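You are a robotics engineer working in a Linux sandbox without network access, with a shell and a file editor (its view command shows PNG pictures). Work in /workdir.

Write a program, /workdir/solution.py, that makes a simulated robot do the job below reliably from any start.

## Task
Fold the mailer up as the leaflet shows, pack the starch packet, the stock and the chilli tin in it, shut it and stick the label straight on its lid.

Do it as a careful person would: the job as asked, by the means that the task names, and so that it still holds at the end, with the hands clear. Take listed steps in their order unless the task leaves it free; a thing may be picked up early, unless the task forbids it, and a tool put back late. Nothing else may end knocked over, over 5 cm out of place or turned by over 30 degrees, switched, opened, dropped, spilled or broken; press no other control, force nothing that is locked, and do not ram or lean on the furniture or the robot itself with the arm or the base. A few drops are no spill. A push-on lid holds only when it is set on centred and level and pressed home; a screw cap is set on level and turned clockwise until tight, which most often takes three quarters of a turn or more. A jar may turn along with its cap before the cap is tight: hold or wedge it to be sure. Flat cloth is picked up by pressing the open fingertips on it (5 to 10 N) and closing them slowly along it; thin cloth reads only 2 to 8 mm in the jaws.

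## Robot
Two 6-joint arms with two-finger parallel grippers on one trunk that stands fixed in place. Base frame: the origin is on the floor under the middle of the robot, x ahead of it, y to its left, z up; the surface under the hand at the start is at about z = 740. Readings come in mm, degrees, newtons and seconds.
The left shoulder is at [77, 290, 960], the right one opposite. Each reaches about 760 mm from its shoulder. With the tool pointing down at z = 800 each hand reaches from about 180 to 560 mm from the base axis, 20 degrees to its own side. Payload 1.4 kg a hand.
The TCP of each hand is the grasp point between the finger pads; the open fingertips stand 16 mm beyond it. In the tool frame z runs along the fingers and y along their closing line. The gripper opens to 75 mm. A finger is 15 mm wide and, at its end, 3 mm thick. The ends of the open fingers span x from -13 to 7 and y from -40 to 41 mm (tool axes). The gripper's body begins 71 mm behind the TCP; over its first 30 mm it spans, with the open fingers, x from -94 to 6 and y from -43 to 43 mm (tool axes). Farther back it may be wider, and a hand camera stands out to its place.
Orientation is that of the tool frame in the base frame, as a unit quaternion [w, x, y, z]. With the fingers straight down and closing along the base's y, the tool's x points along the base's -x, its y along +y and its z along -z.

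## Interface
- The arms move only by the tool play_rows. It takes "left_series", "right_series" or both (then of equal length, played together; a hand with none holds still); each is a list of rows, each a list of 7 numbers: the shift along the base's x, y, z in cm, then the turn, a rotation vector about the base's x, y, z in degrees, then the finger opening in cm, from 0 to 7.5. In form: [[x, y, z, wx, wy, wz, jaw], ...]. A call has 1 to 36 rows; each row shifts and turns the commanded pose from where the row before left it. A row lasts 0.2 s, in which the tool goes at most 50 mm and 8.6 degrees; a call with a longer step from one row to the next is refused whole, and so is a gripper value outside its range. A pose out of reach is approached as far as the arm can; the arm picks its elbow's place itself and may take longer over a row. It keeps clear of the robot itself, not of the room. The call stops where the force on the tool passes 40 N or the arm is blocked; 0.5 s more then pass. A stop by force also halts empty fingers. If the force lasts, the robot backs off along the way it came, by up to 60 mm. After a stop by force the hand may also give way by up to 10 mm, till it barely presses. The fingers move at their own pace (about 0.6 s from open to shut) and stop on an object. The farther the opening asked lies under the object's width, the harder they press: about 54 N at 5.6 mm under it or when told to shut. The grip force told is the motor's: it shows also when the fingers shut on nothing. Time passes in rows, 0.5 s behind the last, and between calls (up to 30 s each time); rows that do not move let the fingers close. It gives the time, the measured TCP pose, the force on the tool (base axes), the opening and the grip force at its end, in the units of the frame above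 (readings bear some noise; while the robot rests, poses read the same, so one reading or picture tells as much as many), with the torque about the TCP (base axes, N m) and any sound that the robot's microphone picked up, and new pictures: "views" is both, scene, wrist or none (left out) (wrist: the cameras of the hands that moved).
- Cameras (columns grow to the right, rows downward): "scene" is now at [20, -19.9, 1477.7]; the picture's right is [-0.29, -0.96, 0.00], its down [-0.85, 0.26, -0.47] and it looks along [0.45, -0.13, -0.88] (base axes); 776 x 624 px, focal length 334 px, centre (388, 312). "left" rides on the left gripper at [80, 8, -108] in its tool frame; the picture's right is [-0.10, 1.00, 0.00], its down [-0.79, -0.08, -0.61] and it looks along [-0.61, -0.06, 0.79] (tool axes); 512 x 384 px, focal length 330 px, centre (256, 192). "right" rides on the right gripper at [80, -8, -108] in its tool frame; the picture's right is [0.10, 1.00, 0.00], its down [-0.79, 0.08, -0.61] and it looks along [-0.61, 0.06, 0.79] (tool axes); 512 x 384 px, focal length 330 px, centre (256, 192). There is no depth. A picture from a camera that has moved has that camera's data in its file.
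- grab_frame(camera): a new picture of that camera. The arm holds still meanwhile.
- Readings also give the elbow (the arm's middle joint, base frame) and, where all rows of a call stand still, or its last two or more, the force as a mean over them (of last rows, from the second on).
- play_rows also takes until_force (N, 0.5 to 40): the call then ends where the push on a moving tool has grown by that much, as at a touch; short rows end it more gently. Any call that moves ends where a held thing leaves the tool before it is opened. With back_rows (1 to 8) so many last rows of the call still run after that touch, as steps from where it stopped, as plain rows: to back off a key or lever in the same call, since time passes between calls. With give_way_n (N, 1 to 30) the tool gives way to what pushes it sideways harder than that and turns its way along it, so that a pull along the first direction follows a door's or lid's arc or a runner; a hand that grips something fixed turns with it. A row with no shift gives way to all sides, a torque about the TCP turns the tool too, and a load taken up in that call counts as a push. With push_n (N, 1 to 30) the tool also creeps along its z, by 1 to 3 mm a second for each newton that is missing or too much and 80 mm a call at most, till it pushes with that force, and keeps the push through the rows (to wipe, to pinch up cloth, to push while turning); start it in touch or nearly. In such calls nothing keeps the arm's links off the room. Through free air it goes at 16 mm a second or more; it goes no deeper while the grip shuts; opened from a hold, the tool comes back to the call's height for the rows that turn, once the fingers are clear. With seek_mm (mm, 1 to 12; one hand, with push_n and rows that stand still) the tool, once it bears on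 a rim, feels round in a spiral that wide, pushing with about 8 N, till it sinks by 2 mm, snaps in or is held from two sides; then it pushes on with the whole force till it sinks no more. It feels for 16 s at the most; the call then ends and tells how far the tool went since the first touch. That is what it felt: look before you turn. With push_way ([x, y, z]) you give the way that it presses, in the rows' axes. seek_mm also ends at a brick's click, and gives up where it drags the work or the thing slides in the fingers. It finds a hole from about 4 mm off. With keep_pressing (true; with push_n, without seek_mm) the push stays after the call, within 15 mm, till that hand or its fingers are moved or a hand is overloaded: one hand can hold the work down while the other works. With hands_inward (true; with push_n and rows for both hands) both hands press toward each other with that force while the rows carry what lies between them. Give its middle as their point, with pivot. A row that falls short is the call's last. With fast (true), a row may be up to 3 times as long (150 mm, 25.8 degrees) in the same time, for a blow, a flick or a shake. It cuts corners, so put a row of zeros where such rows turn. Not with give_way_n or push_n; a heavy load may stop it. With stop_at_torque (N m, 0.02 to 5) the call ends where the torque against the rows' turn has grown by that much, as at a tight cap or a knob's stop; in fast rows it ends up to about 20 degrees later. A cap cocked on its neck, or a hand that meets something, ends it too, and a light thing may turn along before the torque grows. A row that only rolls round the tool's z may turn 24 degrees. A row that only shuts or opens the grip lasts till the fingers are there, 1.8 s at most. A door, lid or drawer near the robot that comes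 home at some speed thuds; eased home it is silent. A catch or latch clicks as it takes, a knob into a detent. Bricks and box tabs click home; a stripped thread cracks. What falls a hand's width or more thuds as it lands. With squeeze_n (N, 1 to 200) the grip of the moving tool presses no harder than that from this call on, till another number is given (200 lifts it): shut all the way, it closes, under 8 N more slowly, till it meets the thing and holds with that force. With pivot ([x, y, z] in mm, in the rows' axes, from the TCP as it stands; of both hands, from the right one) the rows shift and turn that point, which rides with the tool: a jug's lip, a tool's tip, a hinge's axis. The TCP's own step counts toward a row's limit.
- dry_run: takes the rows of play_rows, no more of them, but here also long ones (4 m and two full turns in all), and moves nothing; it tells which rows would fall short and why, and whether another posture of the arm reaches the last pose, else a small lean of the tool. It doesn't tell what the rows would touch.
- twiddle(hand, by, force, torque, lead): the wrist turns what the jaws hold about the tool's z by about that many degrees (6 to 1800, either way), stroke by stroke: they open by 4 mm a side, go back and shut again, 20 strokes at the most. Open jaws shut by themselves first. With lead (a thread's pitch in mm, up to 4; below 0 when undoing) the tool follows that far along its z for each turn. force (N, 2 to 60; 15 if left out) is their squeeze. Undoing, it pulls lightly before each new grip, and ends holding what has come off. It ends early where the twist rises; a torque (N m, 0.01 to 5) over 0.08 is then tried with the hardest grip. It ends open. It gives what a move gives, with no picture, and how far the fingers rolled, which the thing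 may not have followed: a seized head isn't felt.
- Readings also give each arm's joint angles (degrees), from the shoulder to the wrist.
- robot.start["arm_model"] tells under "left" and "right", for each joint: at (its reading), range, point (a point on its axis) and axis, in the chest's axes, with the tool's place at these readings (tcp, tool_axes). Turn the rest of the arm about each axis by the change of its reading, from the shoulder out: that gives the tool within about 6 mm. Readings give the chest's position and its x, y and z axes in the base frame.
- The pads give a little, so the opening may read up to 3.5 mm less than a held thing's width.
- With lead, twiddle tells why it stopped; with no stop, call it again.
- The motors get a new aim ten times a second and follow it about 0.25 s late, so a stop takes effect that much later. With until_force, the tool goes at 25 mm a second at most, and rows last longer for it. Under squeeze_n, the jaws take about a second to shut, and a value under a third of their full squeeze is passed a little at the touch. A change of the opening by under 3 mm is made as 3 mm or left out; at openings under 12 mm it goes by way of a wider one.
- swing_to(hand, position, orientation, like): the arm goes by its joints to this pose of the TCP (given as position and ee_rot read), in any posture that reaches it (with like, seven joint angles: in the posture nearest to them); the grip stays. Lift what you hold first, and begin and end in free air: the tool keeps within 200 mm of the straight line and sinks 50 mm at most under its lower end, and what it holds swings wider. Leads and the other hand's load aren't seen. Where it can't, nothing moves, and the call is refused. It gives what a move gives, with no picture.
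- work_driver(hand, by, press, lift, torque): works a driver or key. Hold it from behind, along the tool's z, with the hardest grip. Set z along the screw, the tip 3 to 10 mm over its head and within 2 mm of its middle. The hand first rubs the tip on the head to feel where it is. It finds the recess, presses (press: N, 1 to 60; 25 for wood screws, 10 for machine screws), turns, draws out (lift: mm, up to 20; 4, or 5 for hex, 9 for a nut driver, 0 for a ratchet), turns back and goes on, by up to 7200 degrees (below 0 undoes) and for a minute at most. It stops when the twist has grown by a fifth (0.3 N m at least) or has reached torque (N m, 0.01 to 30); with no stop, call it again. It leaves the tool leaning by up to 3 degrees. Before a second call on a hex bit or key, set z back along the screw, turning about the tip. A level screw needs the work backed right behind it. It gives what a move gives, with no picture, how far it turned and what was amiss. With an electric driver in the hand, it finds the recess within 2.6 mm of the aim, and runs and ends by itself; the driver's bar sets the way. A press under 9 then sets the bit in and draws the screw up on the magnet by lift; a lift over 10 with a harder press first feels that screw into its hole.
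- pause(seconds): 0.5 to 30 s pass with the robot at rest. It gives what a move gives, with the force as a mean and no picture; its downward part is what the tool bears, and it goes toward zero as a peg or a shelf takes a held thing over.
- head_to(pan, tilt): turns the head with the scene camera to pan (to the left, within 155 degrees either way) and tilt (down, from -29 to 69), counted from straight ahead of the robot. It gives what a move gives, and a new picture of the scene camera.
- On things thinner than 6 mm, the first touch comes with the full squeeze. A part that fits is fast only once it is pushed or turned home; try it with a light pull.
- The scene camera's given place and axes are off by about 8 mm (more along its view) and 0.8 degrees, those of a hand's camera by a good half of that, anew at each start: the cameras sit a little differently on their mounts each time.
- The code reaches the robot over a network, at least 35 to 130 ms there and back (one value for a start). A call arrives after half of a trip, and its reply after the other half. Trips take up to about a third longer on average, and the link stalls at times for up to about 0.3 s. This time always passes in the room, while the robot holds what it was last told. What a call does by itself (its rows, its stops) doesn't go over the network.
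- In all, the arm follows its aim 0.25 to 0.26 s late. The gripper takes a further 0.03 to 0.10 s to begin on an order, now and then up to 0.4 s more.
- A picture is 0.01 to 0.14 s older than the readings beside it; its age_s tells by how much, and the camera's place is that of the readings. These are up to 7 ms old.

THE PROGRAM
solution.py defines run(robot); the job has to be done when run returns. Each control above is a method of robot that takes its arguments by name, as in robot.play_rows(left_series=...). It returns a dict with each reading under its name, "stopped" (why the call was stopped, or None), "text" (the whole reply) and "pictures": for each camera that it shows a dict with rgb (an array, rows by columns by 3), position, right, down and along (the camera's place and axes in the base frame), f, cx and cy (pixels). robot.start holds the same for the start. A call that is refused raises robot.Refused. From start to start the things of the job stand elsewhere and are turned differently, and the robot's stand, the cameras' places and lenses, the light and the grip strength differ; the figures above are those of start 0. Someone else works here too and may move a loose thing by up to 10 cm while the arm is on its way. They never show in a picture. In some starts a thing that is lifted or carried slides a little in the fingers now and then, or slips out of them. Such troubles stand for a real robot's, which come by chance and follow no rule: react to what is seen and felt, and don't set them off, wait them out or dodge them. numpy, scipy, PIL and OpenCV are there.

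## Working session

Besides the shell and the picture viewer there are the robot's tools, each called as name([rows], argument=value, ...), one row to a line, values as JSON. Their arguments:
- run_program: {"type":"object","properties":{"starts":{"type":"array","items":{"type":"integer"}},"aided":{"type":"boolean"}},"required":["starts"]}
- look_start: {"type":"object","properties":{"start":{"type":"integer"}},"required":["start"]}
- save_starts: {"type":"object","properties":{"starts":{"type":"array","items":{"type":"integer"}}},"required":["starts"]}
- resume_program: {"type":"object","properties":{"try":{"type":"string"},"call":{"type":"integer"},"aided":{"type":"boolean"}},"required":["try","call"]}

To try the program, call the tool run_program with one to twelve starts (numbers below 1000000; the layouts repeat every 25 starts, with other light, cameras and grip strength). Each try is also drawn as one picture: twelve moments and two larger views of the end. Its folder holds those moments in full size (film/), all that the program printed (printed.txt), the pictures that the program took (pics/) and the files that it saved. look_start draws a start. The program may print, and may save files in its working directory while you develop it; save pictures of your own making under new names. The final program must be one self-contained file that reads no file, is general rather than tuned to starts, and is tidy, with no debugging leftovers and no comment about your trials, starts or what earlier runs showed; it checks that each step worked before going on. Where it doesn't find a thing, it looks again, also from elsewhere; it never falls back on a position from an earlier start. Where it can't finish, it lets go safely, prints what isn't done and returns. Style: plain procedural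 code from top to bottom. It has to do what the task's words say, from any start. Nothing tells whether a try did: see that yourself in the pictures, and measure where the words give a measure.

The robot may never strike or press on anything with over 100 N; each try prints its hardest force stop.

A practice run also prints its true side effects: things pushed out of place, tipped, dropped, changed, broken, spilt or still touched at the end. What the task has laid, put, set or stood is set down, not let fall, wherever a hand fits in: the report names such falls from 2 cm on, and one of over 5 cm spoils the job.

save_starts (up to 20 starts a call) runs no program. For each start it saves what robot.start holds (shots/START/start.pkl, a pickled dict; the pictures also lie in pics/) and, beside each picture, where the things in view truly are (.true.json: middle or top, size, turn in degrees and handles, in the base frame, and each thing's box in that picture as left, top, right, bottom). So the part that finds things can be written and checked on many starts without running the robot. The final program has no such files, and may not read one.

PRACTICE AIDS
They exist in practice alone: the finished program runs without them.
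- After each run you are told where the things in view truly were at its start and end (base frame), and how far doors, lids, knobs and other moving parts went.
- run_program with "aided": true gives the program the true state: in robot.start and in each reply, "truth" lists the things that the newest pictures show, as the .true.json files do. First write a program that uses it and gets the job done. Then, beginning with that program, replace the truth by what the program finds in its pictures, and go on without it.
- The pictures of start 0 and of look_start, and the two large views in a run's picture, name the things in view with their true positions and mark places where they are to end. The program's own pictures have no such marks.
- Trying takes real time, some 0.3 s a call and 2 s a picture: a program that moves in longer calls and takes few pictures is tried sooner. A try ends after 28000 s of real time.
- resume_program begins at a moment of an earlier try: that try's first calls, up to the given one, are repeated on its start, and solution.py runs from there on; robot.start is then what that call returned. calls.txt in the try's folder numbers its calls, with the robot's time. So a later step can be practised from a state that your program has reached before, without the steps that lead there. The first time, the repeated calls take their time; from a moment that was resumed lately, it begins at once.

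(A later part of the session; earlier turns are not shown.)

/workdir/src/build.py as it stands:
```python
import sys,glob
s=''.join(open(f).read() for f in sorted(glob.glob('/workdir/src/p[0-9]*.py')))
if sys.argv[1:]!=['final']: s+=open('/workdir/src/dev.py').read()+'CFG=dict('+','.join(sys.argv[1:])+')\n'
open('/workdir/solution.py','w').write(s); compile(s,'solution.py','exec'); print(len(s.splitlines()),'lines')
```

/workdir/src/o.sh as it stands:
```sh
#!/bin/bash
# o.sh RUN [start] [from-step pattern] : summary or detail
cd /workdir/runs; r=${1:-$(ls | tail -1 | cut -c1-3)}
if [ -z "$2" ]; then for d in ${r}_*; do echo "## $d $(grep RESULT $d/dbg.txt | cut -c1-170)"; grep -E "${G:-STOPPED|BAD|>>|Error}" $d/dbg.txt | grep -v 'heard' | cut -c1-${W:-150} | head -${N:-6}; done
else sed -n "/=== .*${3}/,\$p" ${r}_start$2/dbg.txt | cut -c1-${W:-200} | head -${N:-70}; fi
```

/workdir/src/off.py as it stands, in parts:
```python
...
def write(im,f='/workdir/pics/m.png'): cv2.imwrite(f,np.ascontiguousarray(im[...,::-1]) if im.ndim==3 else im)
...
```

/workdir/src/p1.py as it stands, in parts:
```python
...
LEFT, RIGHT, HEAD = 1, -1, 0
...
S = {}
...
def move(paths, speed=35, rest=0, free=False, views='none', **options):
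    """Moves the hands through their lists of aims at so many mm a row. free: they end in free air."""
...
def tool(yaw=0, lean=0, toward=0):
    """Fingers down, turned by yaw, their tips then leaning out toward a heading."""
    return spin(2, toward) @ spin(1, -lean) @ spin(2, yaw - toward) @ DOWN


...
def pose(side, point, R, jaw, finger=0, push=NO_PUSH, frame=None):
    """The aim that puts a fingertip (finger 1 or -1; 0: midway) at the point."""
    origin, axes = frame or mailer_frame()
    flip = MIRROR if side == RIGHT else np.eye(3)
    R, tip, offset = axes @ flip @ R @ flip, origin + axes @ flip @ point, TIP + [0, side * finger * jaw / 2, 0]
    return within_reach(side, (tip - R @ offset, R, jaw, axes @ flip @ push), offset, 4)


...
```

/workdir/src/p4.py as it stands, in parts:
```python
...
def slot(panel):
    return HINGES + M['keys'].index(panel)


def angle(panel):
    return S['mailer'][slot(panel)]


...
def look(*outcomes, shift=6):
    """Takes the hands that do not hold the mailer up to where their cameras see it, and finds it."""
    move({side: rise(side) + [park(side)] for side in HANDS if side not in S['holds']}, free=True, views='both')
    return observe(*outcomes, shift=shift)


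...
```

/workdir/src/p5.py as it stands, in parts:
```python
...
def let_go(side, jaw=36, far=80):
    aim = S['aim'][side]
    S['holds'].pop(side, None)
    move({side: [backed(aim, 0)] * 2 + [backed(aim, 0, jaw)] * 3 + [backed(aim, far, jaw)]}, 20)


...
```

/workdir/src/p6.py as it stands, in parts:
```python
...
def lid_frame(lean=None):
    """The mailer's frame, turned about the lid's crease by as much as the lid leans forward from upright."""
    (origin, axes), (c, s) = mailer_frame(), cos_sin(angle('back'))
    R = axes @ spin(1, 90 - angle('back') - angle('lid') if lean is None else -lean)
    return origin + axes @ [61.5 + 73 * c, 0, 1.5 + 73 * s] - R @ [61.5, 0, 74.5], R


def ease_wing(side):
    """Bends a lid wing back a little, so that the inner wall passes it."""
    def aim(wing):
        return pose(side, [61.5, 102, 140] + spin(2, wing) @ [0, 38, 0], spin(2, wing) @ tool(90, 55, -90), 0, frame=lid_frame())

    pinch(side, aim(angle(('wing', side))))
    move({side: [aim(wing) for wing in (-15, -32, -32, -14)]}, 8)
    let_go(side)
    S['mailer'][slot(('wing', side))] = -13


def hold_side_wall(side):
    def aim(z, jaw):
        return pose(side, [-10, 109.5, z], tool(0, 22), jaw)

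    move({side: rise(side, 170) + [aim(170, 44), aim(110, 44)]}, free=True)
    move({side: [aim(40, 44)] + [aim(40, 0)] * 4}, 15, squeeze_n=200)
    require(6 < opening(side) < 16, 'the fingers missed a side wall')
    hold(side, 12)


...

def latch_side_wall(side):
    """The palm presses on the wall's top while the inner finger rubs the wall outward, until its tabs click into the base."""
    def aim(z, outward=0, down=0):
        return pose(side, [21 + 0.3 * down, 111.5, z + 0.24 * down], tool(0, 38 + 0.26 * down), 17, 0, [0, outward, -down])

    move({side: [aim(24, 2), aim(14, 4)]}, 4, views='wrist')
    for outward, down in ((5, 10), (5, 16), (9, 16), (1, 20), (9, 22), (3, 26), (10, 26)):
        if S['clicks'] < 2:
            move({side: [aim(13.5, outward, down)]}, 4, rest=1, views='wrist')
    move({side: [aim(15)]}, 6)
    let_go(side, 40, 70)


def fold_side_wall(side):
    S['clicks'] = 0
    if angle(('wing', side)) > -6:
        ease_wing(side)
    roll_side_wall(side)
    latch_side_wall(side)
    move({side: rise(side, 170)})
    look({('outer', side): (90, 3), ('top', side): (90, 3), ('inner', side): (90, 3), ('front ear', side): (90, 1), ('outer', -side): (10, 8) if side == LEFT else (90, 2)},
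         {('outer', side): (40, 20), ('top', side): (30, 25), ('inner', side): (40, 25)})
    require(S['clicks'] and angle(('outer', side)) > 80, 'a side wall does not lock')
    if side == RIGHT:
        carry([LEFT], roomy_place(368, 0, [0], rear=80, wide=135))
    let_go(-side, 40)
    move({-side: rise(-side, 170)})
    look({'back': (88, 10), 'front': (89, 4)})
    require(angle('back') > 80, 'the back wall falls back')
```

```bash
cd /workdir && cat dev/steps.py | sed -n 1,400p | cut -c1-220 | tail -n 190
```

```text
    a=ang('back wall')
    pinch(LEFT,ear_point(LEFT,a,15,0),far=65); tilt_back_wall(LEFT,54-a)
    move({RIGHT:rise(RIGHT,130)})
    pinch(RIGHT,ear_point(RIGHT,54,6,0),far=65); let_go(LEFT); move({LEFT:rise(LEFT,170)+[park(LEFT)]})
    tilt_back_wall(RIGHT,39)
    p,R,jaw,_=S['aim'][RIGHT]; move({RIGHT:[(p,R,jaw,np.array([0,0,-15.]))]},5,views='both'); st('held')
def fork(side,v,z,lean,J,push=(0,0,0),u=-20,fwd=22):
    return pose(side,[u,v,z],spin(0,-lean)@tool(0,fwd),J,-1,push)
def side_roll(side):
    F=lambda *a: fork(side,*a)
    def G(o,i,lean,J,T,r=50):
        c,s=cos_sin(i); v,z=on_inner(o,i,r); return F(v+2*s,z-2*c,lean,J,[0,-T*s,T*c])
    move({side:[F(235,200,45,64),F(225,95,55,64)]},free=True,views='wrist'); st('beside')
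    move({side:[G(38,61,55,64,0),G(55,78,55,64,1),G(72,95,55,64,1.5),G(88,112,55,64,2)]},8,views='both'); st('upright')
    move({side:[G(90,135,52,64,3),G(90,155,38,62,3),G(90,180,14,60,3)]},6,views='both'); st('over')
    move({side:[G(90,200,0,56,3),G(90,220,0,48,3),G(90,240,0,35,3)]},3,views='both'); st('down')
    move({side:[G(90,255,0,23,3),G(90,265,0,12,2),F(105,24,0,0,[0,0,-3])]},2,rest=3,views='both'); st('shut')
def side_click(side):
    F=lambda z,J,f,u=22,fwd=38: pose(side,[u,109.5,z],tool(0,fwd),J,0,[0,0,-f])
    move({side:[F(26,18,0,-20,22),F(28,18,0,-20,22),F(28,18,0)]},8,views='wrist'); st('loose')
    move({side:[F(14,15,0),F(12,14,12)]},4,views='wrist'); st('12N')
    move({side:[F(10,14,25)]},4,rest=2,views='wrist'); st('25N')
    move({side:[F(10,0,25)]*4},4,views='wrist'); st('squeezed')
    move({side:[F(12,0,0)]},8,views='wrist'); st('eased')
def side_lift2(side,u=-5):
    L=72; N=5; T=1
    def A(a,r,lean,N=0,T=0,J=50,fwd=0):
        c,s=cos_sin(a)
        return pose(side,[u,190+r*c,1.5+r*s],spin(0,-lean)@tool(0,fwd),J,1,[0,-T*s-N*c,T*c-N*s])
    land=A(0,L+9,15)
    move({side:rise(side)+[(land[0]+[0,0,100],*land[1:]),(land[0]+[0,0,40],*land[1:])]},free=True)
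    move({side:[A(0,L+11,15,0,-3)]},6,rest=1)
    move({side:[A(0,L,15,0,-3),A(0,L,15,N,-2)]*1+[A(0,L,15,N,-2)]*2+[A(0,L,15,N,1)]+[A(a,L+d,l,N*k,T,fwd=f) for a,d,l,k,f in ((10,0,15,1,0),(20,0,15,1,0),(30,0,20,.85,0),(40,0,30,.7,0),(50,-2,45,.6,5),(58,-10,50,.4,12),(
    move({side:[A(62,L-22,l,J=J,fwd=20) for J,l in ((44,38),(34,32),(22,28),(8,28),(0,28),(0,28),(0,28))]},views='wrist',squeeze_n=200); st('pinched')
    if S['reply'][NAME[side]+'_width']<1: raise SystemExit
    G=lambda o,i: pose(side,[u,*on_inner(o,i,47)],spin(0,i-90)@tool(0,20),0)
    move({side:[G(20,70),G(45,85),G(70,105),G(88,123)]},8,views='both'); st('over')
    move({side:[G(70,102),G(48,82)]},10); let_go(side,40,60); move({side:rise(side,190)},views='both'); st('back')
def wall_holder(side,F=12):
    P=lambda z,J,f=0: pose(side,[-10,109.5,z],tool(0,22),J,0,[0,0,-f])
    move({side:rise(side,170)+[P(170,44),P(110,44)]},free=True)
    move({side:[P(40,44)]+[P(40,0)]*4+[P(40,0,F)]},15,squeeze_n=200,views='wrist'); st('held')
def latch(side):
    F=lambda z,J,f,u=22,fwd=38: pose(side,[u,109.5,z],tool(0,fwd),J,0,[0,0,-f])
    move({side:[F(26,18,0,-20,22),F(28,18,0,-20,22),F(28,18,0)]},8,views='wrist'); st('loose')
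    move({side:[F(14,15,0),F(12,14,12)]},4,views='wrist'); st('12N')
    for i in range(3):
        move({side:[F(12,0,12)]*5},squeeze_n=25,views='wrist'); st('squeezed'); heard='heard' in S['reply']
        move({side:[F(12,13,12)]*3},views='wrist'); st('open')
        if heard or 'heard' in S['reply']: break
    move({side:[F(14,13,0)]},6); let_go(side,40,70); move({side:rise(side,170)},views='both'); st('off')
def side_roll2(side,press=12):
    held=S['aim'][-side]
    Hd=lambda t: swung(held,[0,-side*113,0],[side*t,0,0],None,[0,0,-press])
    def G(t,o,i,lean,J,T,r=52,gap=2):
        c,s=cos_sin(i); v,z=on_inner(o,i,r)
        p=spin(0,t)@[0,v+gap*s+113,z-gap*c]; c,s=cos_sin(i+t)
        return fork(side,p[1]-113,p[2],lean,J,[0,-T*s,T*c])
    move({-side:[Hd(t) for t in (0,10,20,30)]},8,views='both'); st('tilted')
    move({side:[fork(side,290,210,40,64),fork(side,285,150,60,64)]},free=True,views='both'); st('beside')
    move({side:[G(30,0,0,60,64,0,gap=30)]},15,views='both'); st('under')
    def both(steps,speed):
        for a,b in zip(steps,steps[1:]):
            mid=[np.array(a)+(np.array(b)-np.array(a))*k/6 for k in range(1,7)]
            move({side:[G(*m) for m in mid],-side:[Hd(m[0]) for m in mid]},speed,views='wrist'); st(str(b))
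    both([(30,0,0,60,64,0,52,30),(30,8,14,60,64,.5,52,2),(15,30,48,58,64,1,52,2),(0,55,78,55,64,1,52,2)],20)
    move({side:[G(0,72,95,55,64,1.5),G(0,88,112,55,64,2)]},8,views='both'); st('upright')
    move({side:[G(0,90,135,52,64,3),G(0,90,155,38,62,3),G(0,90,180,14,60,3)]},6,views='both'); st('over')
    move({side:[G(0,90,200,0,56,3),G(0,90,220,0,48,3),G(0,90,240,0,35,3)]},3,views='both'); st('down')
    move({side:[G(0,90,255,0,23,3),G(0,90,265,0,12,2),fork(side,105,24,0,0,[0,0,-3])]},2,rest=3,views='both'); st('shut')
def world(tip,R,jaw,push=(0,0,0)): return np.array(tip,float)-R@[2,0,16],R,jaw,np.array(push,float)
def room(side,aim):
    q=inverse(side,*aim[:2]); return min(q[2]-20,86-q[3],116-abs(q[5]))
def pack(name,v,width):
    t=H['truth'][name]; tip=np.array([*t['centre'][:2],747.])
    Rs=[spin(2,t['yaw']+90+sg)@tool(0,26) for sg in ((-90,90) if name!='chilli tin' else (-90,-60,-30,0,30,60,90))]
    R=max(Rs,key=lambda R:room(LEFT,world(tip,R,0)))
    W=lambda z,J:world(tip+[0,0,z],R,J)
    V=lambda v,J: pose(LEFT,[-30,v,125],tool(0,22),J)
    move({LEFT:[V(300,72),W(90,72),W(70,72)]},free=True,views='wrist'); st('above')
    move({LEFT:[W(0,72)]},14,rest=1,views='wrist')
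    move({LEFT:[W(0,0)]*5},squeeze_n=25,views='wrist'); st('gripped')
    P=lambda z,J=0,f=0: pose(LEFT,[-3,v,z],tool(0,26),J,0,[0,0,-f])
    move({LEFT:[W(30,0),W(70,0),V(300,0),V(v,0),P(100)]},25,free=True,views='wrist'); st('over box')
    move({LEFT:[P(20)]},14); move({LEFT:[P(6),P(6,0,2)]},4,rest=1,views='wrist'); st('down')
    move({LEFT:[P(6,width+8)]*3+[P(100,width+8),V(v,width+8)]},14,views='both'); st('out'); dbg(H['truth'][name])
def spread():
    P=lambda z,J: pose(LEFT,[-3,0,z],tool(0,26),J)
    move({LEFT:[P(120,6),P(90,6)]},free=True); move({LEFT:[P(9,6)]},14,rest=1,views='wrist')
    move({LEFT:[P(9,J) for J in (20,30,40,50,60,70,70)]},views='wrist'); st('spread')
    move({LEFT:[P(9,60),P(100,60),pose(LEFT,[-30,0,125],tool(0,22),60)]},14,views='both'); st('out')
def shift_box(side,x,y,yaw=0):
    o,A=S['mailer']; a0=np.degrees(np.arctan2(A[1,0],A[0,0])); goal=np.array([x,y,TABLE]); aim=S['aim'][side]
    def moved(t,up,f=0):
        R=spin(2,t*(yaw-a0)); return o+t*(goal-o)+R@(aim[0]-o)+[0,0,up],R@aim[1],0,np.array([0,0,-f])
    move({side:[moved(0,4),moved(.5,4),moved(1,4),moved(1,0),moved(1,0,12)]},10,views='both'); true_frame(); st('shifted')
def wing_fork(side,z=138):
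    R=tool(90,60,-90)
    def W(w,J,T=0,gap=3,r=42):
        c,s=cos_sin(w); return pose(side,[61.5-r*s+gap*c,102+r*c+gap*s,z],R,J,1,[-T*c,-T*s,0])
    move({side:[pose(side,[-20,300,170],tool(30,30,-90),60),W(0,60,0,24,150),W(0,60,0,24,100)]},free=True,views='wrist'); st('beside')
    move({side:[W(0,60,0,24)]},14,views='wrist'); st('behind')
    move({side:[W(0,60,0,10),W(20,60,1),W(45,60,1.5),W(70,60,2),W(90,60,2.5)]},7,views='wrist'); st('90')
    move({side:[W(110,56,3),W(130,46,3)]},7,views='wrist'); st('130')
    C=pose(side,[58.5,64,z],R,0)
    move({side:[W(150,34,2),W(165,22,1),C,C,C,C]},7,squeeze_n=200,views='both'); st('squeezed')
def wing_release(side,z=138):
    R=tool(90,60,-90)
    move({side:[pose(side,[65,64,z],R,J,-1) for J in (14,28,42,56,70,70)]+[pose(side,[70,110,z+25],R,72,-1),pose(side,[70,210,z+50],R,72,-1)]},14,views='both'); st('released')
def tuck_fork(side,top=130):
    R=tool(-90,45,-90)
    def W(w,J,T=0,gap=3,r=42,v=40):
        c,s=cos_sin(w); return pose(side,[61.5-r*s+gap*c,v,194.5+r*c+gap*s],R,J,-1,[-T*c,0,-T*s])
    move({side:[pose(side,[40,260,220],tool(20,45,-90),60),pose(side,[60,220,235],tool(-45,45,-90),60),W(0,60,0,26,42,150)]},free=True,views='wrist'); st('beside')
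    move({side:[W(0,60,0,26)]},14,views='wrist'); st('behind')
    move({side:[W(0,60,0,10),W(20,60,1.5),W(45,60,3),W(70,60,4.5),W(90,58,5.5)]},7,views='both'); st('90')
    move({side:[W(110,48,5),W(top,38,3),W(top,35,0)]},5,rest=2,views='both'); st('corner')
def on_lid(side,d,fwd,J,f=0,h=88,gap=1.5,lean=45):
    c,s=cos_sin(d)
    return pose(side,[61.5-h*c+gap*s,40,74.5+h*s+gap*c],spin(1,-fwd)@tool(-90,lean,-90),J,1,[-f*s,0,-f*c])
def shut(side,J=35):
    U=lambda *a,**k: on_lid(side,*a,**k)
    move({side:[U(80,7,J),U(65,17,J,.5),U(50,27,J,1)]},8,views='both'); st('50')
    move({side:[U(35,37,J,1.5),U(20,45,J,2)]},6,views='both'); st('20')
    move({side:[U(19,30,46,2),U(18,15,60,2),U(17,8,70,2)]},6,views='both'); st('opened')
    move({side:[U(8,5,70,3),U(0,0,70,5),U(0,0,70,10)]},4,rest=2,views='both'); st('pressed')
    move({side:[U(0,0,70,0),U(0,0,70,0,gap=60)]},6,views='both'); st('off')
def tuck_fork(side,top=130):
    R=tool(-90,45,-90)
    def W(w,T=0,gap=3,r=47,v=40):
        c,s=cos_sin(w); J=np.interp(w,[90,110,130,150,180],[62,54,40,28,6])
        return pose(side,[61.5-r*s+gap*c,v,194.5+r*c+gap*s],R,J,-1,[-T*c,0,-T*s])
    move({side:[pose(side,[40,260,220],tool(20,45,-90),60),pose(side,[60,220,235],tool(-45,45,-90),60),W(0,0,26,47,150)]},free=True); st('beside')
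    move({side:[W(0,0,26)]},14); move({side:[W(0,0,8),W(5,2)]},6,views='wrist'); st('behind')
    fold(side,W,[5,20,40,65,90,110,top],lambda a:np.interp(a,[5,20,60,100,130],[2,4,5.5,6.5,5]),'wrist')
    move({side:[W(top,0)]},5,rest=2,views='both'); st('corner')
def tip_of(aim): return aim[0]+aim[1]@[2,0,16]
def push_round(side,aim_at,start,end,force,step=20,most=12,views='none'):
    grid=np.arange(start-20,end+30,2.0); aims=[aim_at(a) for a in grid]
    finger=lambda p,R,jaw:tip_of((p,R))-R[:,1]*0
    angle=start
    for _ in range(24):
        goal=min(angle+step,end); path=[]
        for a in np.linspace(angle,goal,3)[1:]:
            way=aim_at(a-4)[3]
            path.append((*aim_at(a)[:3],force*way))
        if not move({side:path},7,views=views): return False
        lag=-tip_error(side)@way; r=aim_at.r
        angle=goal-np.degrees(lag/r)
        force=np.clip(force+0.17*lag,0,most); st(f'goal {goal:.0f} at {angle:.0f} T={force:.1f}')
        if angle>end-4: return True
    return False
def tuck_fork(side,top=130):
    R=tool(-90,45,-90)
    def W(w,T=1,gap=3,r=None,v=40):
        r=r or np.interp(w,[30,90],[52,45]); c,s=cos_sin(w); J=np.interp(w,[90,110,130,150,180],[66,56,42,28,6])
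        return pose(side,[58-r*s+gap*c,v,194.5+r*c+gap*s],R,J,-1,[-T*c,0,-T*s])
    W.r=48
    if S['aim'][side][0][2]<960:
        move({side:[pose(side,[40,260,220],tool(20,45,-90),60),pose(side,[60,220,235],tool(-45,45,-90),60),W(0,0,28,52,150)]},free=True); st('beside')
    move({side:[W(0,0,28)]},14)
    push_round(side,W,0,top,4,views='wrist')
    move({side:[W(top,0)]},5,rest=2,views='both'); st('corner')
def tuck_break(side):
    def G(w,J=0,r=28,v=55):
        c,s=cos_sin(w); return pose(side,[61.5-r*s,v,194.5+r*c],spin(1,-w)@tool(-90,45,-90),J)
    move({side:[pose(side,[40,260,220],tool(20,45,-90),50),pose(side,[50,220,260],tool(-45,45,-90),50),backed(G(0,50),100)]},free=True); st('beside')
    move({side:[G(0,50)]+[G(0)]*4},14,squeeze_n=200,views='wrist'); st('pinched')
    move({side:[G(w) for w in range(15,91,15)]},8,views='both'); st('rolled')
    move({side:[G(w) for w in (75,60,48)]},12); let_go(side,44,80); st('let go')
def lean_lid(side,by):
    aim=S['aim'][side]
    move({side:[swung(aim,[61.5,0,74.5],[0,-a,0],None,[0,0,-6]) for a in np.linspace(0,by,5)]},7,views='both'); st('leaned')
def tuck_fork(side,d=45,top=130):
    hu,hz=61.5-120*cos_sin(d)[0],74.5+120*cos_sin(d)[1]
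    def W(w,T=1,gap=3,r=44,v=40):
        c,s=cos_sin(w+90-d); J=np.interp(w,[60,90,110,130],[70,70,60,44])
        return pose(side,[hu-r*s+gap*c,v,hz+r*c+gap*s],spin(1,-np.interp(w,[50,130],[10,30]))@tool(-90,30,-90),J,-1,[-T*c,0,-T*s])
    move({side:[W(45,0,70,44,90),W(45,0,40)]},free=True,views='wrist'); st('above')
    for a,b in ((45,70),(70,95),(95,115),(115,top)):
        move({side:[W(w,np.interp(w,[45,90],[0,5])) for w in np.linspace(a,b,4)]},7,views='wrist'); st(str(b))
    move({side:[W(top,0)]},5,rest=2,views='both'); st('corner')
def corner(side,d,w,r,fwd,f=0,v=40,lean=30,J=None):
    """lower finger on the tuck at r, upper finger on the lid"""
    hu,hz=61.5-120*cos_sin(d)[0],74.5+120*cos_sin(d)[1]
    c,s=cos_sin(w+90-d)
    a_t=(fwd-90)-(180-d+w-360); a_l=-d-(fwd-90)
    depth=r*cos_sin(a_t)[0]
    if J is None: J=r*cos_sin(a_t)[1]+depth*np.tan(np.radians(a_l))+3
    return pose(side,[hu-r*s+1.5*c,v,hz+r*c+1.5*s],spin(1,-fwd)@tool(-90,lean,-90),J,-1,[0,0,-f])
```

View /workdir/start0/pics/000_scene.png

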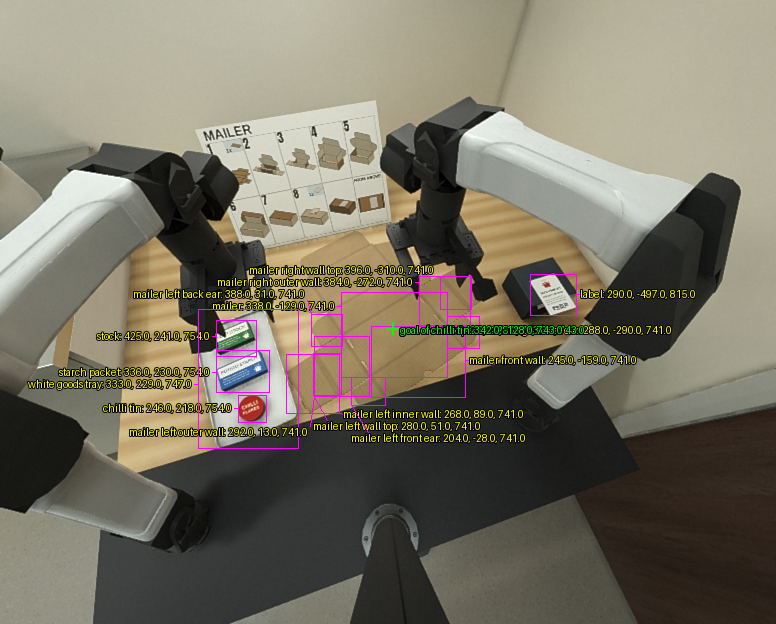

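```bash
cd /workdir && python3 - <<'E'
import re
s=open('src/p6.py').read()
a=s.index('def ease_wing'); b=s.index('def hold_side_wall')
s=s[:a]+'''def ease_wing(side):
    """Pushes a lid wing back a little, so that the inner wall passes it."""
    def aim(u, force=0):
        return pose(side, [u, 146, 142], tool(0, 48), 0, 0, [force, 0, 0], lid_frame())

    move({side: [pose(side, [-10, 170, 170], tool(0, 35), 0), aim(35)]}, free=True)
    move({side: [aim(58), aim(92, 1.5), aim(92, 1.5), aim(60)]}, 8)
    move({side: [aim(20)]})
    S['mailer'][slot(('wing', side))] = -15


'''+s[b:]
open('src/p6.py','w').write(s)
E
python3 src/build.py "first='stand the back wall upright'" "pics=('roll_side_wall','ease_wing')"
```

```text
1133 lines
```

resume_program(try="059_start7", call=98, aided=true)

```text
start 7: the program ran to its end; ended at 342 s after 33 calls; force stops 0; side effects: kit box right back ear is still touched; kit box left side is still touched; kit box left inner is still touched; picture: runs/063_start7/film.png
truly, at the start (base frame, mm): mailer middle [407.0, 20.0, 741.0], turned -102.0 degrees; starch packet middle [406.0, 382.0, 754.0], turned -80.0 degrees; mailer inside top [410.0, 19.0, 743.0], turned -102.0 degrees; stock middle [495.0, 393.0, 754.0], turned -80.0 degrees; chilli tin middle [316.0, 370.0, 754.0], turned -83.0 degrees; label middle [415.0, -372.0, 815.0], turned -76.0 degrees; mailer left front ear middle [341.0, 175.0, 741.0], turned to -0.0 degrees (shut 90.0, open 0.0); label feeder middle [450.0, -363.0, 777.0], turned -76.0 degrees; mailer left wall top middle [447.0, 205.0, 741.0], turned to 0.0 degrees (shut 90.0, open 0.0); mailer left inner wall middle [455.0, 244.0, 741.0], turned to 0.0 degrees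 (shut 90.0, open 0.0); mailer left outer wall middle [439.0, 166.0, 741.0], turned to 0.0 degrees (shut 90.0, open 0.0); white goods tray middle [403.0, 381.0, 747.0], turned -83.0 degrees; mailer right inner wall middle [358.0, -204.0, 741.0], turned to 0.0 degrees (shut 90.0, open 0.0); mailer front wall middle [311.0, 41.0, 741.0], turned to 0.0 degrees (shut 90.0, open 0.0); mailer right wall top middle [366.0, -166.0, 741.0], turned to 0.0 degrees (shut 90.0, open 0.0); mailer left back ear middle [530.0, 134.0, 741.0], turned to 0.0 degrees (shut 90.0, open 0.0)
truly, at the end (base frame, mm): mailer middle [443.0, 15.0, 745.0], turned -98.0 degrees; starch packet middle [406.0, 382.0, 754.0], turned -80.0 degrees; mailer inside top [447.0, 15.0, 746.0], turned -98.0 degrees; chilli tin middle [316.0, 370.0, 754.0], turned -83.0 degrees; label middle [415.0, -372.0, 815.0], turned -76.0 degrees; mailer left front ear middle [419.0, 130.0, 781.0], turned to 90.0 degrees (shut 90.0, open 0.0); mailer right back ear middle [458.0, -102.0, 781.0], turned to 82.7 degrees (shut 90.0, open 0.0); mailer left outer wall middle [457.0, 127.0, 781.0], turned to 90.3 degrees (shut 90.0, open 0.0); mailer left inner wall middle [456.0, 120.0, 785.0], turned to 120.1 degrees (shut 90.0, open 0.0); mailer left wall top middle [455.0, 124.0, 820.0], turned to 57.2 degrees (shut 90.0, open 0.0); mailer right front ear middle [388.0, -90.0, 781.0], turned to 85.5 degrees (shut 90.0, open 0.0); mailer right outer wall middle [421.0, -133.0, 748.0], turned to 5.9 degrees (shut 90.0, open 0.0); mailer right lid wing middle [480.0, -121.0, 880.0], turned to 0.0 degrees (shut 90.0, open 0.0); mailer right wall top middle [415.0, -172.0, 752.0], turned to -0.0 degrees (shut 90.0, open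 0.0); mailer front wall middle [377.0, 25.0, 778.0], turned to 84.0 degrees (shut 90.0, open 0.0); mailer back wall middle [502.0, 7.0, 784.0], turned to 90.4 degrees (shut 90.0, open 0.0)
truly, parts that move: mailer left front ear turns from 90 (shut) to 0 (open) degrees: -0 at the start, -0 to 90 on the way, 90 at the end; mailer left wall top turns from 90 (shut) to 0 (open) degrees: 0 at the start, -1 to 59 on the way, 57.2 at the end; mailer left inner wall turns from 90 (shut) to 0 (open) degrees: 0 at the start, -1.1 to 134.3 on the way, 120.1 at the end; mailer left outer wall turns from 90 (shut) to 0 (open) degrees: 0 at the start, -5.4 to 90.4 on the way, 90.3 at the end; mailer right inner wall turns from 90 (shut) to 0 (open) degrees: 0 at the start, 0 to 0 on the way, 0 at the end; mailer front wall turns from 90 (shut) to 0 (open) degrees: 0 at the start, 0 to 84 on the way, 84 at the end; mailer right wall top turns from 90 (shut) to 0 (open) degrees: 0 at the start, 0 to 0.1 on the way, -0 at the end; mailer left back ear turns from 90 (shut) to 0 (open) degrees: 0 at the start, 0 to 91.1 on the way, 90 at the end
FAILED fold the left side wall: Trouble('stopped in row 5 (left hand): the arm was blocked; the commanded pose is now the measured one')
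```

```bash
cd /workdir && N=70 src/o.sh 063 7 "stand the back"; python3 src/m.py 063_start7 -14 l 5 0.6
```

```text
=== stand the back wall upright: call 98 t=268.2
#99 hold_back_wall/pinch:714 L[67 110 89]e[0 -1 0]F[-4 2 0]w36 R[-25 -183 -1]e[-1 -1 -4]F[2 -1 22]w47 M[0 0 -1] FW=84 BW=34 LFE=86 LBE=90 RFE=86 RBE=90
#100 hold_back_wall/pinch:715 L[79 112 44]e[0 1 -1]F[-3 1 1]w2.1 M[0 0 -1]
#101 hold_back_wall/tilt_back_wall:829 L[63 110 47]e[-1 -1 -2]F[2 -1 2]w2.1 M[0 0 -1]
#102 hold_back_wall:909 R[-22 -181 114]e[2 2 0]F[-2 -2 -1]w47 M[0 0 -1] BW=52
#103 hold_back_wall/pinch:714 R[62 -112 91]e[0 -3 -3]F[-4 -2 0]w36 M[0 0 -1]
#104 hold_back_wall/pinch:715 R[67 -109 50]e[1 0 1]F[0 1 2]w2.1 M[0 0 -1]
#105 hold_back_wall/let_go:722 L[22 110 114]e[2 -1 -1]F[2 -1 0]w36 M[0 0 -1]
#106 hold_back_wall:912 L[-52 215 179]e[0 0 -1]F[-2 -1 -1]w50 M[0 0 -1]
#107 hold_back_wall/tilt_back_wall:829 L[-49 215 179]e[0 0 -1]F[-3 2 0]w50 R[32 -110 43]e[-1 1 3]F[0 -2 1]w2.1 M[1 1 0] BW=91
#108 hold_back_wall/hold:699 R[29 -110 38]e[-5 0 -2]F[-1 1 15]w2.1 M[1 1 0]
#109 hold_back_wall/look:621 L[-49 215 179]e[0 0 -1]F[-2 0 -1]w50 M[1 1 0]
   see q=0.75 at [404.   1.   0.] err[0.9 0.3 0.5]  0.7s
=== fold the left side wall: call 109 t=292.4
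#110 fold_side_wall/ease_wing:931 L[30 147 140]e[0 0 -2]F[1 0 2]w0.0 M[-1 0 -1]
#111 fold_side_wall/ease_wing:932 L[22 145 145]e[2 0 3]F[2 -1 0]w0.0 R[29 -114 38]e[-5 -1 -3]F[-2 0 14]w2.1 M[14 5 -9]
#112 fold_side_wall/ease_wing:933 L[-19 139 141]e[0 0 0]F[2 -2 0]w0.0 M[14 5 -9]
#113 fold_side_wall/roll_side_wall:969 L[-21 153 141]e[0 0 0]F[2 -1 -1]w0.0 R[31 -123 33]e[-4 -4 -3]F[-3 -2 18]w2.1 M[14 -9 -9]t29 LO=-5 RBE=82 RO=30
#114 fold_side_wall/roll_side_wall:970 L[-54 303 123]e[0 -1 1]F[0 1 2]w64 M[18 -8 -11]t30 BW=87
#115 fold_side_wall/roll_side_wall:972 L[-44 220 121]e[0 0 0]F[2 1 -2]w64 M[19 -7 -12]t30 LO=-1 RBE=80
#116 fold_side_wall/roll_side_wall:974 L[-44 173 70]e[0 0 1]F[0 2 1]w64 R[28 -116 37]e[-4 0 -3]F[-2 -2 18]w2.1 M[25 9 -13] LO=67 LT=4 LI=3 RO=1
#117 fold_side_wall/roll_side_wall:975 L[-26 115 86]e[4 4 4]F[2 4 1]w64 M[25 9 -13] LFE=89 LO=89 LT=15 LI=18
#118 fold_side_wall/roll_side_wall:976 L[-24 96 72]e[0 9 -2]F[-1 3 3]w61 M[25 9 -13] LO=90 LI=81 RO=4
#119 fold_side_wall/roll_side_wall:977 L[-26 106 42]e[1 22 10]F[0 0 1]w34 R[31 -114 46]e[5 2 6]F[0 -1 1]w2.1 M[29 8 -12]t2 LT=19 LI=134
   STOPPED stopped in row 19 (left hand): the held thing left the tool; the commanded pose is now the measured one
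#120 fold_side_wall/roll_side_wall:977 L[-25 105 37]e[1 19 4]F[-1 2 10]w34 R[30 -114 38]e[-1 0 -2]F[1 0 18]w2.1 M[26 7 -13]
#121 fold_side_wall/roll_side_wall:978 L[-25 109 32]e[3 15 8]F[0 8 12]w20 M[26 7 -13] LO=90 LT=47 LI=126
#122 fold_side_wall/latch_side_wall:986 L[-20 113 27]e[8 7 13]F[0 0 0]w17 R[32 -113 45]e[9 -1 5]F[0 -1 0]w2.1 M[29 3 -11]t1 LT=54 LI=122
   STOPPED stopped in row 5 (left hand): the held thing left the tool; the commanded pose is now the measured one
#123 fold_side_wall/latch_side_wall:986 L[-22 115 23]e[6 10 9]F[-2 0 8]w18 R[29 -113 38]e[3 -1 -2]F[3 -1 16]w2.1 M[27 3 -12] LT=56
#124 fold_side_wall/latch_side_wall:989 L[-23 115 18]e[2 9 2]F[2 -1 15]w18 M[27 3 -12] LT=58 LI=120
#125 fold_side_wall/latch_side_wall:989 L[-25 116 15]e[-2 10 -2]F[2 -3 21]w18 M[27 3 -12] LT=59 LI=120
#126 fold_side_wall/latch_side_wall:989 L[-26 117 14]e[-3 10 -3]F[0 -5 23]w18 M[27 3 -12]
#127 fold_side_wall/latch_side_wall:989 L[-27 112 13]e[-5 5 -5]F[2 3 25]w18 M[27 3 -12]
#128 fold_side_wall/latch_side_wall:989 L[-28 115 11]e[-7 10 -8]F[2 -5 28]w18 M[27 4 -12]
#129 fold_side_wall/latch_side_wall:989 L[-28 111 11]e[-8 5 -8]F[2 1 33]w18 M[27 4 -12]
#130 fold_side_wall/latch_side_wall:989 L[-16 111 23]e[4 4 4]F[-2 0 4]w17 R[31 -113 47]e[12 0 7]F[0 0 2]w2.1 M[31 3 -10]t2 LT=57 RBE=82
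   STOPPED stopped in row 5 (left hand): the arm was blocked; the commanded pose is now the measured one
   >> left hand out of reach, approached as far as the arm can row 4 (row 4: the arm would meet the robot's body; short by 10.0 mm and 2.0 degrees)

#131 <module>:74 L[-16 112 25]e[1 0 1]F[-1 1 0]w17 R[31 -113 49]e[2 -1 2]F[1 -2 0]w2.1 M[32 2 -10]t3 BW=90
   STOPPED stopped in row 1 (left hand): the held thing left the tool; the commanded pose is now the measured one
RESULT FAILED fold the left side wall: Trouble('stopped in row 5 (left hand): the arm was blocked; the commanded pose is now the measured one')
```

View /workdir/pics/m.png

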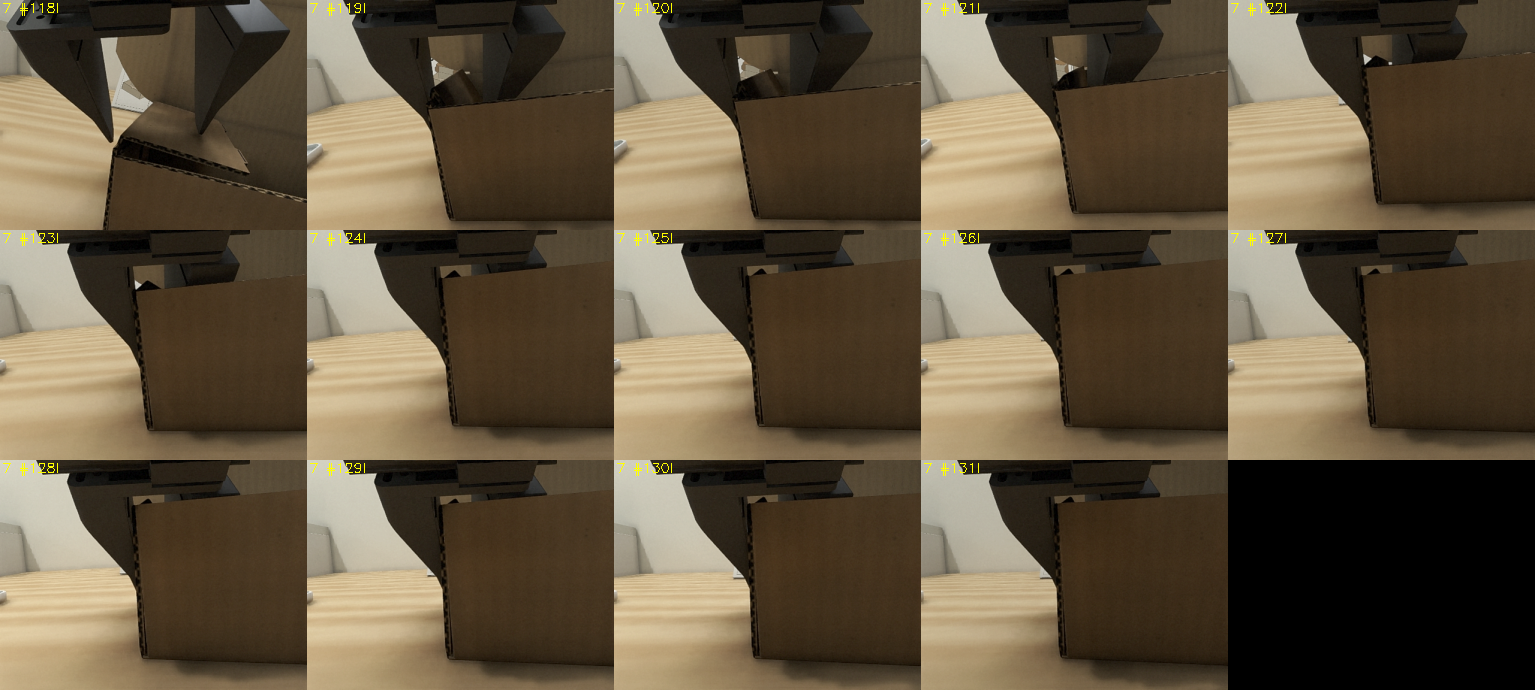

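```bash
cd /workdir && python3 - <<'E'
s=open('src/p6.py').read()
a=s.index('def ease_wing'); b=s.index('def hold_side_wall')
s=s[:a]+'''def ease_lid():
    """Pushes the lid back a little, so that the inner walls pass its wings."""
    def aim(u, force=0):
        return pose(LEFT, [u, -5, 238], tool(0, 66, -20), 0, 0, [force, 0, 0], lid_frame(0))

    move({LEFT: [pose(LEFT, [-20, 150, 238], tool(0, 45), 0), aim(20)]}, free=True)
    move({LEFT: [aim(55), aim(80, 2), aim(128, 2), aim(128, 2), aim(70)]}, 10)
    move({LEFT: [aim(20), pose(LEFT, [-20, 150, 238], tool(0, 45), 0)]})
    look({'lid': (-11, 6), 'back': (90, 2)}, shift=8)


'''+s[b:]
s=s.replace("""    if angle(('wing', side)) > -6:
        ease_wing(side)
""","""    if side == LEFT and angle('lid') > -5:
        ease_lid()
""")
open('src/p6.py','w').write(s)
E
python3 src/build.py "first='fold the left side wall'" "pics=('roll_side_wall','ease_lid')"
```

```text
1133 lines
```

resume_program(try="063_start7", call=109, aided=true)

```text
start 7: the program ran to its end; ended at 343 s after 21 calls; force stops 0; side effects: kit box right back ear is still touched; kit box left inner is still touched; kit box left roll is still touched; picture: runs/064_start7/film.png
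truly, at the start (base frame, mm): mailer middle [407.0, 20.0, 741.0], turned -102.0 degrees; starch packet middle [406.0, 382.0, 754.0], turned -80.0 degrees; mailer inside top [410.0, 19.0, 743.0], turned -102.0 degrees; stock middle [495.0, 393.0, 754.0], turned -80.0 degrees; chilli tin middle [316.0, 370.0, 754.0], turned -83.0 degrees; label middle [415.0, -372.0, 815.0], turned -76.0 degrees; mailer left front ear middle [341.0, 175.0, 741.0], turned to -0.0 degrees (shut 90.0, open 0.0); label feeder middle [450.0, -363.0, 777.0], turned -76.0 degrees; mailer left wall top middle [447.0, 205.0, 741.0], turned to 0.0 degrees (shut 90.0, open 0.0); mailer left inner wall middle [455.0, 244.0, 741.0], turned to 0.0 degrees (shut 90.0, open 0.0); mailer left outer wall middle [439.0, 166.0, 741.0], turned to 0.0 degrees (shut 90.0, open 0.0); white goods tray middle [403.0, 381.0, 747.0], turned -83.0 degrees; mailer right inner wall middle [358.0, -204.0, 741.0], turned to 0.0 degrees (shut 90.0, open 0.0); mailer front wall middle [311.0, 41.0, 741.0], turned to 0.0 degrees (shut 90.0, open 0.0); mailer right wall top middle [366.0, -166.0, 741.0], turned to 0.0 degrees (shut 90.0, open 0.0); mailer left back ear middle [530.0, 134.0, 741.0], turned to 0.0 degrees (shut 90.0, open 0.0)
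truly, at the end (base frame, mm): mailer middle [414.0, 14.0, 741.0], turned -90.0 degrees; starch packet middle [406.0, 382.0, 754.0], turned -80.0 degrees; mailer inside top [418.0, 14.0, 743.0], turned -90.0 degrees; chilli tin middle [316.0, 370.0, 754.0], turned -83.0 degrees; mailer left outer wall middle [414.0, 127.0, 778.0], turned to 89.7 degrees (shut 90.0, open 0.0); mailer left inner wall middle [414.0, 119.0, 781.0], turned to 106.6 degrees (shut 90.0, open 0.0); mailer right back ear middle [446.0, -97.0, 776.0], turned to 89.5 degrees (shut 90.0, open 0.0); mailer left wall top middle [414.0, 124.0, 816.0], turned to 70.4 degrees (shut 90.0, open 0.0); mailer left front ear middle [377.0, 124.0, 779.0], turned to 89.5 degrees (shut 90.0, open 0.0); mailer right outer wall middle [413.0, -135.0, 750.0], turned to 13.5 degrees (shut 90.0, open 0.0); mailer right front ear middle [375.0, -98.0, 779.0], turned to 85.5 degrees (shut 90.0, open 0.0); mailer right wall top middle [413.0, -174.0, 759.0], turned to -0.0 degrees (shut 90.0, open 0.0); mailer right lid wing middle [480.0, -116.0, 874.0], turned to 0.0 degrees (shut 90.0, open 0.0); mailer left lid wing middle [482.0, 143.0, 874.0], turned to -1.5 degrees (shut 90.0, open 0.0); mailer back wall middle [474.0, 13.0, 778.0], turned to 91.2 degrees (shut 90.0, open 0.0); mailer right inner wall middle [412.0, -212.0, 769.0], turned to 0.0 degrees (shut 90.0, open 0.0)
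truly, parts that move: mailer left front ear turns from 90 (shut) to 0 (open) degrees: -0 at the start, -0 to 91.9 on the way, 89.5 at the end; mailer left wall top turns from 90 (shut) to 0 (open) degrees: 0 at the start, -0.2 to 70.4 on the way, 70.4 at the end; mailer left inner wall turns from 90 (shut) to 0 (open) degrees: 0 at the start, 0 to 123 on the way, 106.6 at the end; mailer left outer wall turns from 90 (shut) to 0 (open) degrees: 0 at the start, -0.4 to 90.5 on the way, 89.7 at the end; mailer right inner wall turns from 90 (shut) to 0 (open) degrees: 0 at the start, 0 to 0 on the way, 0 at the end; mailer front wall turns from 90 (shut) to 0 (open) degrees: 0 at the start, 0 to 83.9 on the way, 83.9 at the end; mailer right wall top turns from 90 (shut) to 0 (open) degrees: 0 at the start, 0 to 0.1 on the way, -0 at the end; mailer left back ear turns from 90 (shut) to 0 (open) degrees: 0 at the start, 0 to 95.6 on the way, 89.6 at the end
FAILED fold the left side wall: Trouble('a pose is out of reach')
```

```bash
cd /workdir && N=70 src/o.sh 064 7 "left side"; python3 src/m.py 064_start7 111:130 l 6 0.5
```

```text
=== fold the left side wall: call 109 t=292.4
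#110 fold_side_wall/ease_lid:931 L[17 -4 236]e[-2 0 -2]F[-1 0 2]w0.0 R[28 -110 38]e[-5 1 -2]F[0 1 13]w2.1 M[-1 0 -1] FW=84 BW=92 LFE=86 LBE=91 RFE=86 RBE=90
#111 fold_side_wall/ease_lid:932 L[74 -7 241]e[4 -3 3]F[2 -2 1]w0.0 M[-1 0 -1] LID=-8
#112 fold_side_wall/ease_lid:933 L[-16 150 241]e[4 0 3]F[-2 0 -2]w0.0 M[-1 0 -1]
#113 ease_lid/look:621 L[-48 214 183]e[3 -1 3]F[-3 0 -2]w50 M[-1 0 -1]
   see q=0.73 at [404.   1.   1.] err[ 1.5 -0.1  0.6]  0.5s
#114 fold_side_wall/roll_side_wall:969 L[-48 230 183]e[3 -1 3]F[-3 1 0]w50 R[27 -117 33]e[-5 -1 -3]F[-5 -3 19]w2.1 M[-1 -16 -1]t30 RO=30
#115 fold_side_wall/roll_side_wall:970 L[10 317 121]e[-1 1 -2]F[-2 -1 2]w64 M[0 -15 -2]t30
#116 fold_side_wall/roll_side_wall:972 L[13 232 122]e[-1 0 1]F[2 1 -3]w64 M[0 -15 -2]t30
#117 fold_side_wall/roll_side_wall:974 L[13 184 70]e[0 -1 0]F[0 1 1]w64 R[28 -111 37]e[-4 1 -3]F[-4 -2 17]w2.1 M[2 2 -2] LO=60 LT=5 LI=4 RO=14
#118 fold_side_wall/roll_side_wall:975 L[13 125 79]e[-2 1 -3]F[0 4 1]w64 M[2 1 -2] LFE=89 LO=86 LT=20 LI=15 LW=-3
#119 fold_side_wall/roll_side_wall:976 L[16 107 73]e[1 8 -1]F[0 3 5]w61 M[2 1 -2] LO=90 LT=36 LI=58
#120 fold_side_wall/roll_side_wall:977 L[15 103 30]e[-1 7 -2]F[1 -1 1]w35 M[2 1 -2] LFE=92 LBE=96 LI=117
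#121 fold_side_wall/roll_side_wall:978 L[13 110 21]e[-2 6 -3]F[-1 3 2]w8.8 M[2 1 -2] LBE=90 LT=56 LI=123
#122 fold_side_wall/latch_side_wall:986 L[15 116 17]e[-2 5 3]F[-3 -2 8]w17 M[2 1 -2] LI=121
#123 fold_side_wall/latch_side_wall:989 L[15 114 17]e[-4 4 2]F[-2 -2 18]w16 M[2 2 -2] LT=62 LI=115
#124 fold_side_wall/latch_side_wall:989 L[12 115 14]e[-9 5 -3]F[-2 -2 25]w16 M[2 2 -2] LO=90 LT=70 LI=107
#125 fold_side_wall/latch_side_wall:989 L[10 116 14]e[-10 6 -3]F[0 -7 25]w16 M[3 2 -2]
#126 fold_side_wall/latch_side_wall:989 L[9 113 12]e[-12 3 -6]F[-2 2 26]w16 M[3 2 -2] LT=70 LI=107
#127 fold_side_wall/latch_side_wall:989 L[9 117 11]e[-13 7 -8]F[-2 -8 31]w16 M[3 2 -2]
#128 fold_side_wall/latch_side_wall:989 L[10 114 12]e[-13 4 -8]F[-1 0 36]w16 M[3 2 -2] LI=107
#129 fold_side_wall/latch_side_wall:989 L[10 116 11]e[-13 6 -8]F[-1 -8 35]w16 M[3 2 -2]
   >> left hand out of reach, approached as far as the arm can row 4 (row 4: the arm would meet the robot's body; short by 8.0 mm and 2.0 degrees)

#130 <module>:74 L[10 116 11]e[0 0 0]F[-1 -8 35]w16 R[28 -111 37]e[-3 2 -3]F[-1 -1 17]w2.1 M[3 2 -2]
RESULT FAILED fold the left side wall: Trouble('a pose is out of reach')
```

View /workdir/pics/m.png

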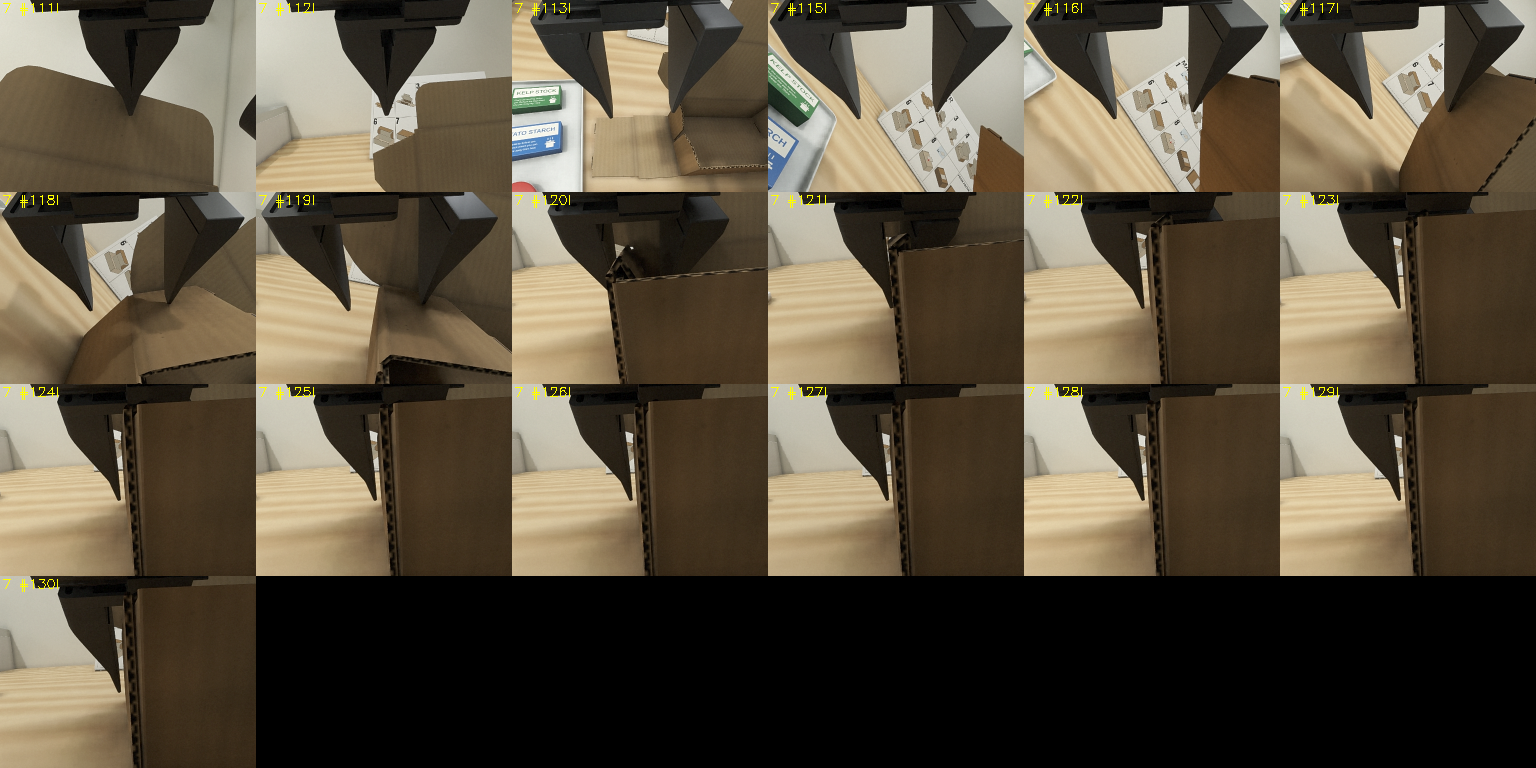

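```bash
cd /workdir && python3 - <<'E'
s=open('src/p6.py').read()
a=s.index('def latch_side_wall'); b=s.index('def fold_side_wall')
s=s[:a]+'''def latch_side_wall(side):
    """The palm presses on the wall's top while the jaws squeeze and ease, until the tabs click into the base."""
    def aim(z, jaw, down=0):
        return pose(side, [23 + 0.3 * down, 109, z + 0.24 * down], tool(0, 36 + 0.26 * down), jaw, 0, [0, 0, -down])

    move({side: [aim(24, 17), aim(12, 17)]}, 4)
    for down in (16, 19, 21, 21):
        if S['clicks'] < 2:
            move({side: [aim(11, 17, down)]}, 4, rest=1)
            move({side: [aim(11, 0, down)] * 4}, squeeze_n=25)
            move({side: [aim(11, 16, down)] * 3})
    move({side: [aim(14, 17)]}, 6)
    let_go(side, 40, 70)


'''+s[b:]
open('src/p6.py','w').write(s)
E
python3 src/build.py "first='fold the left side wall'" "pics=('latch_side',)"
```

```text
1135 lines
```

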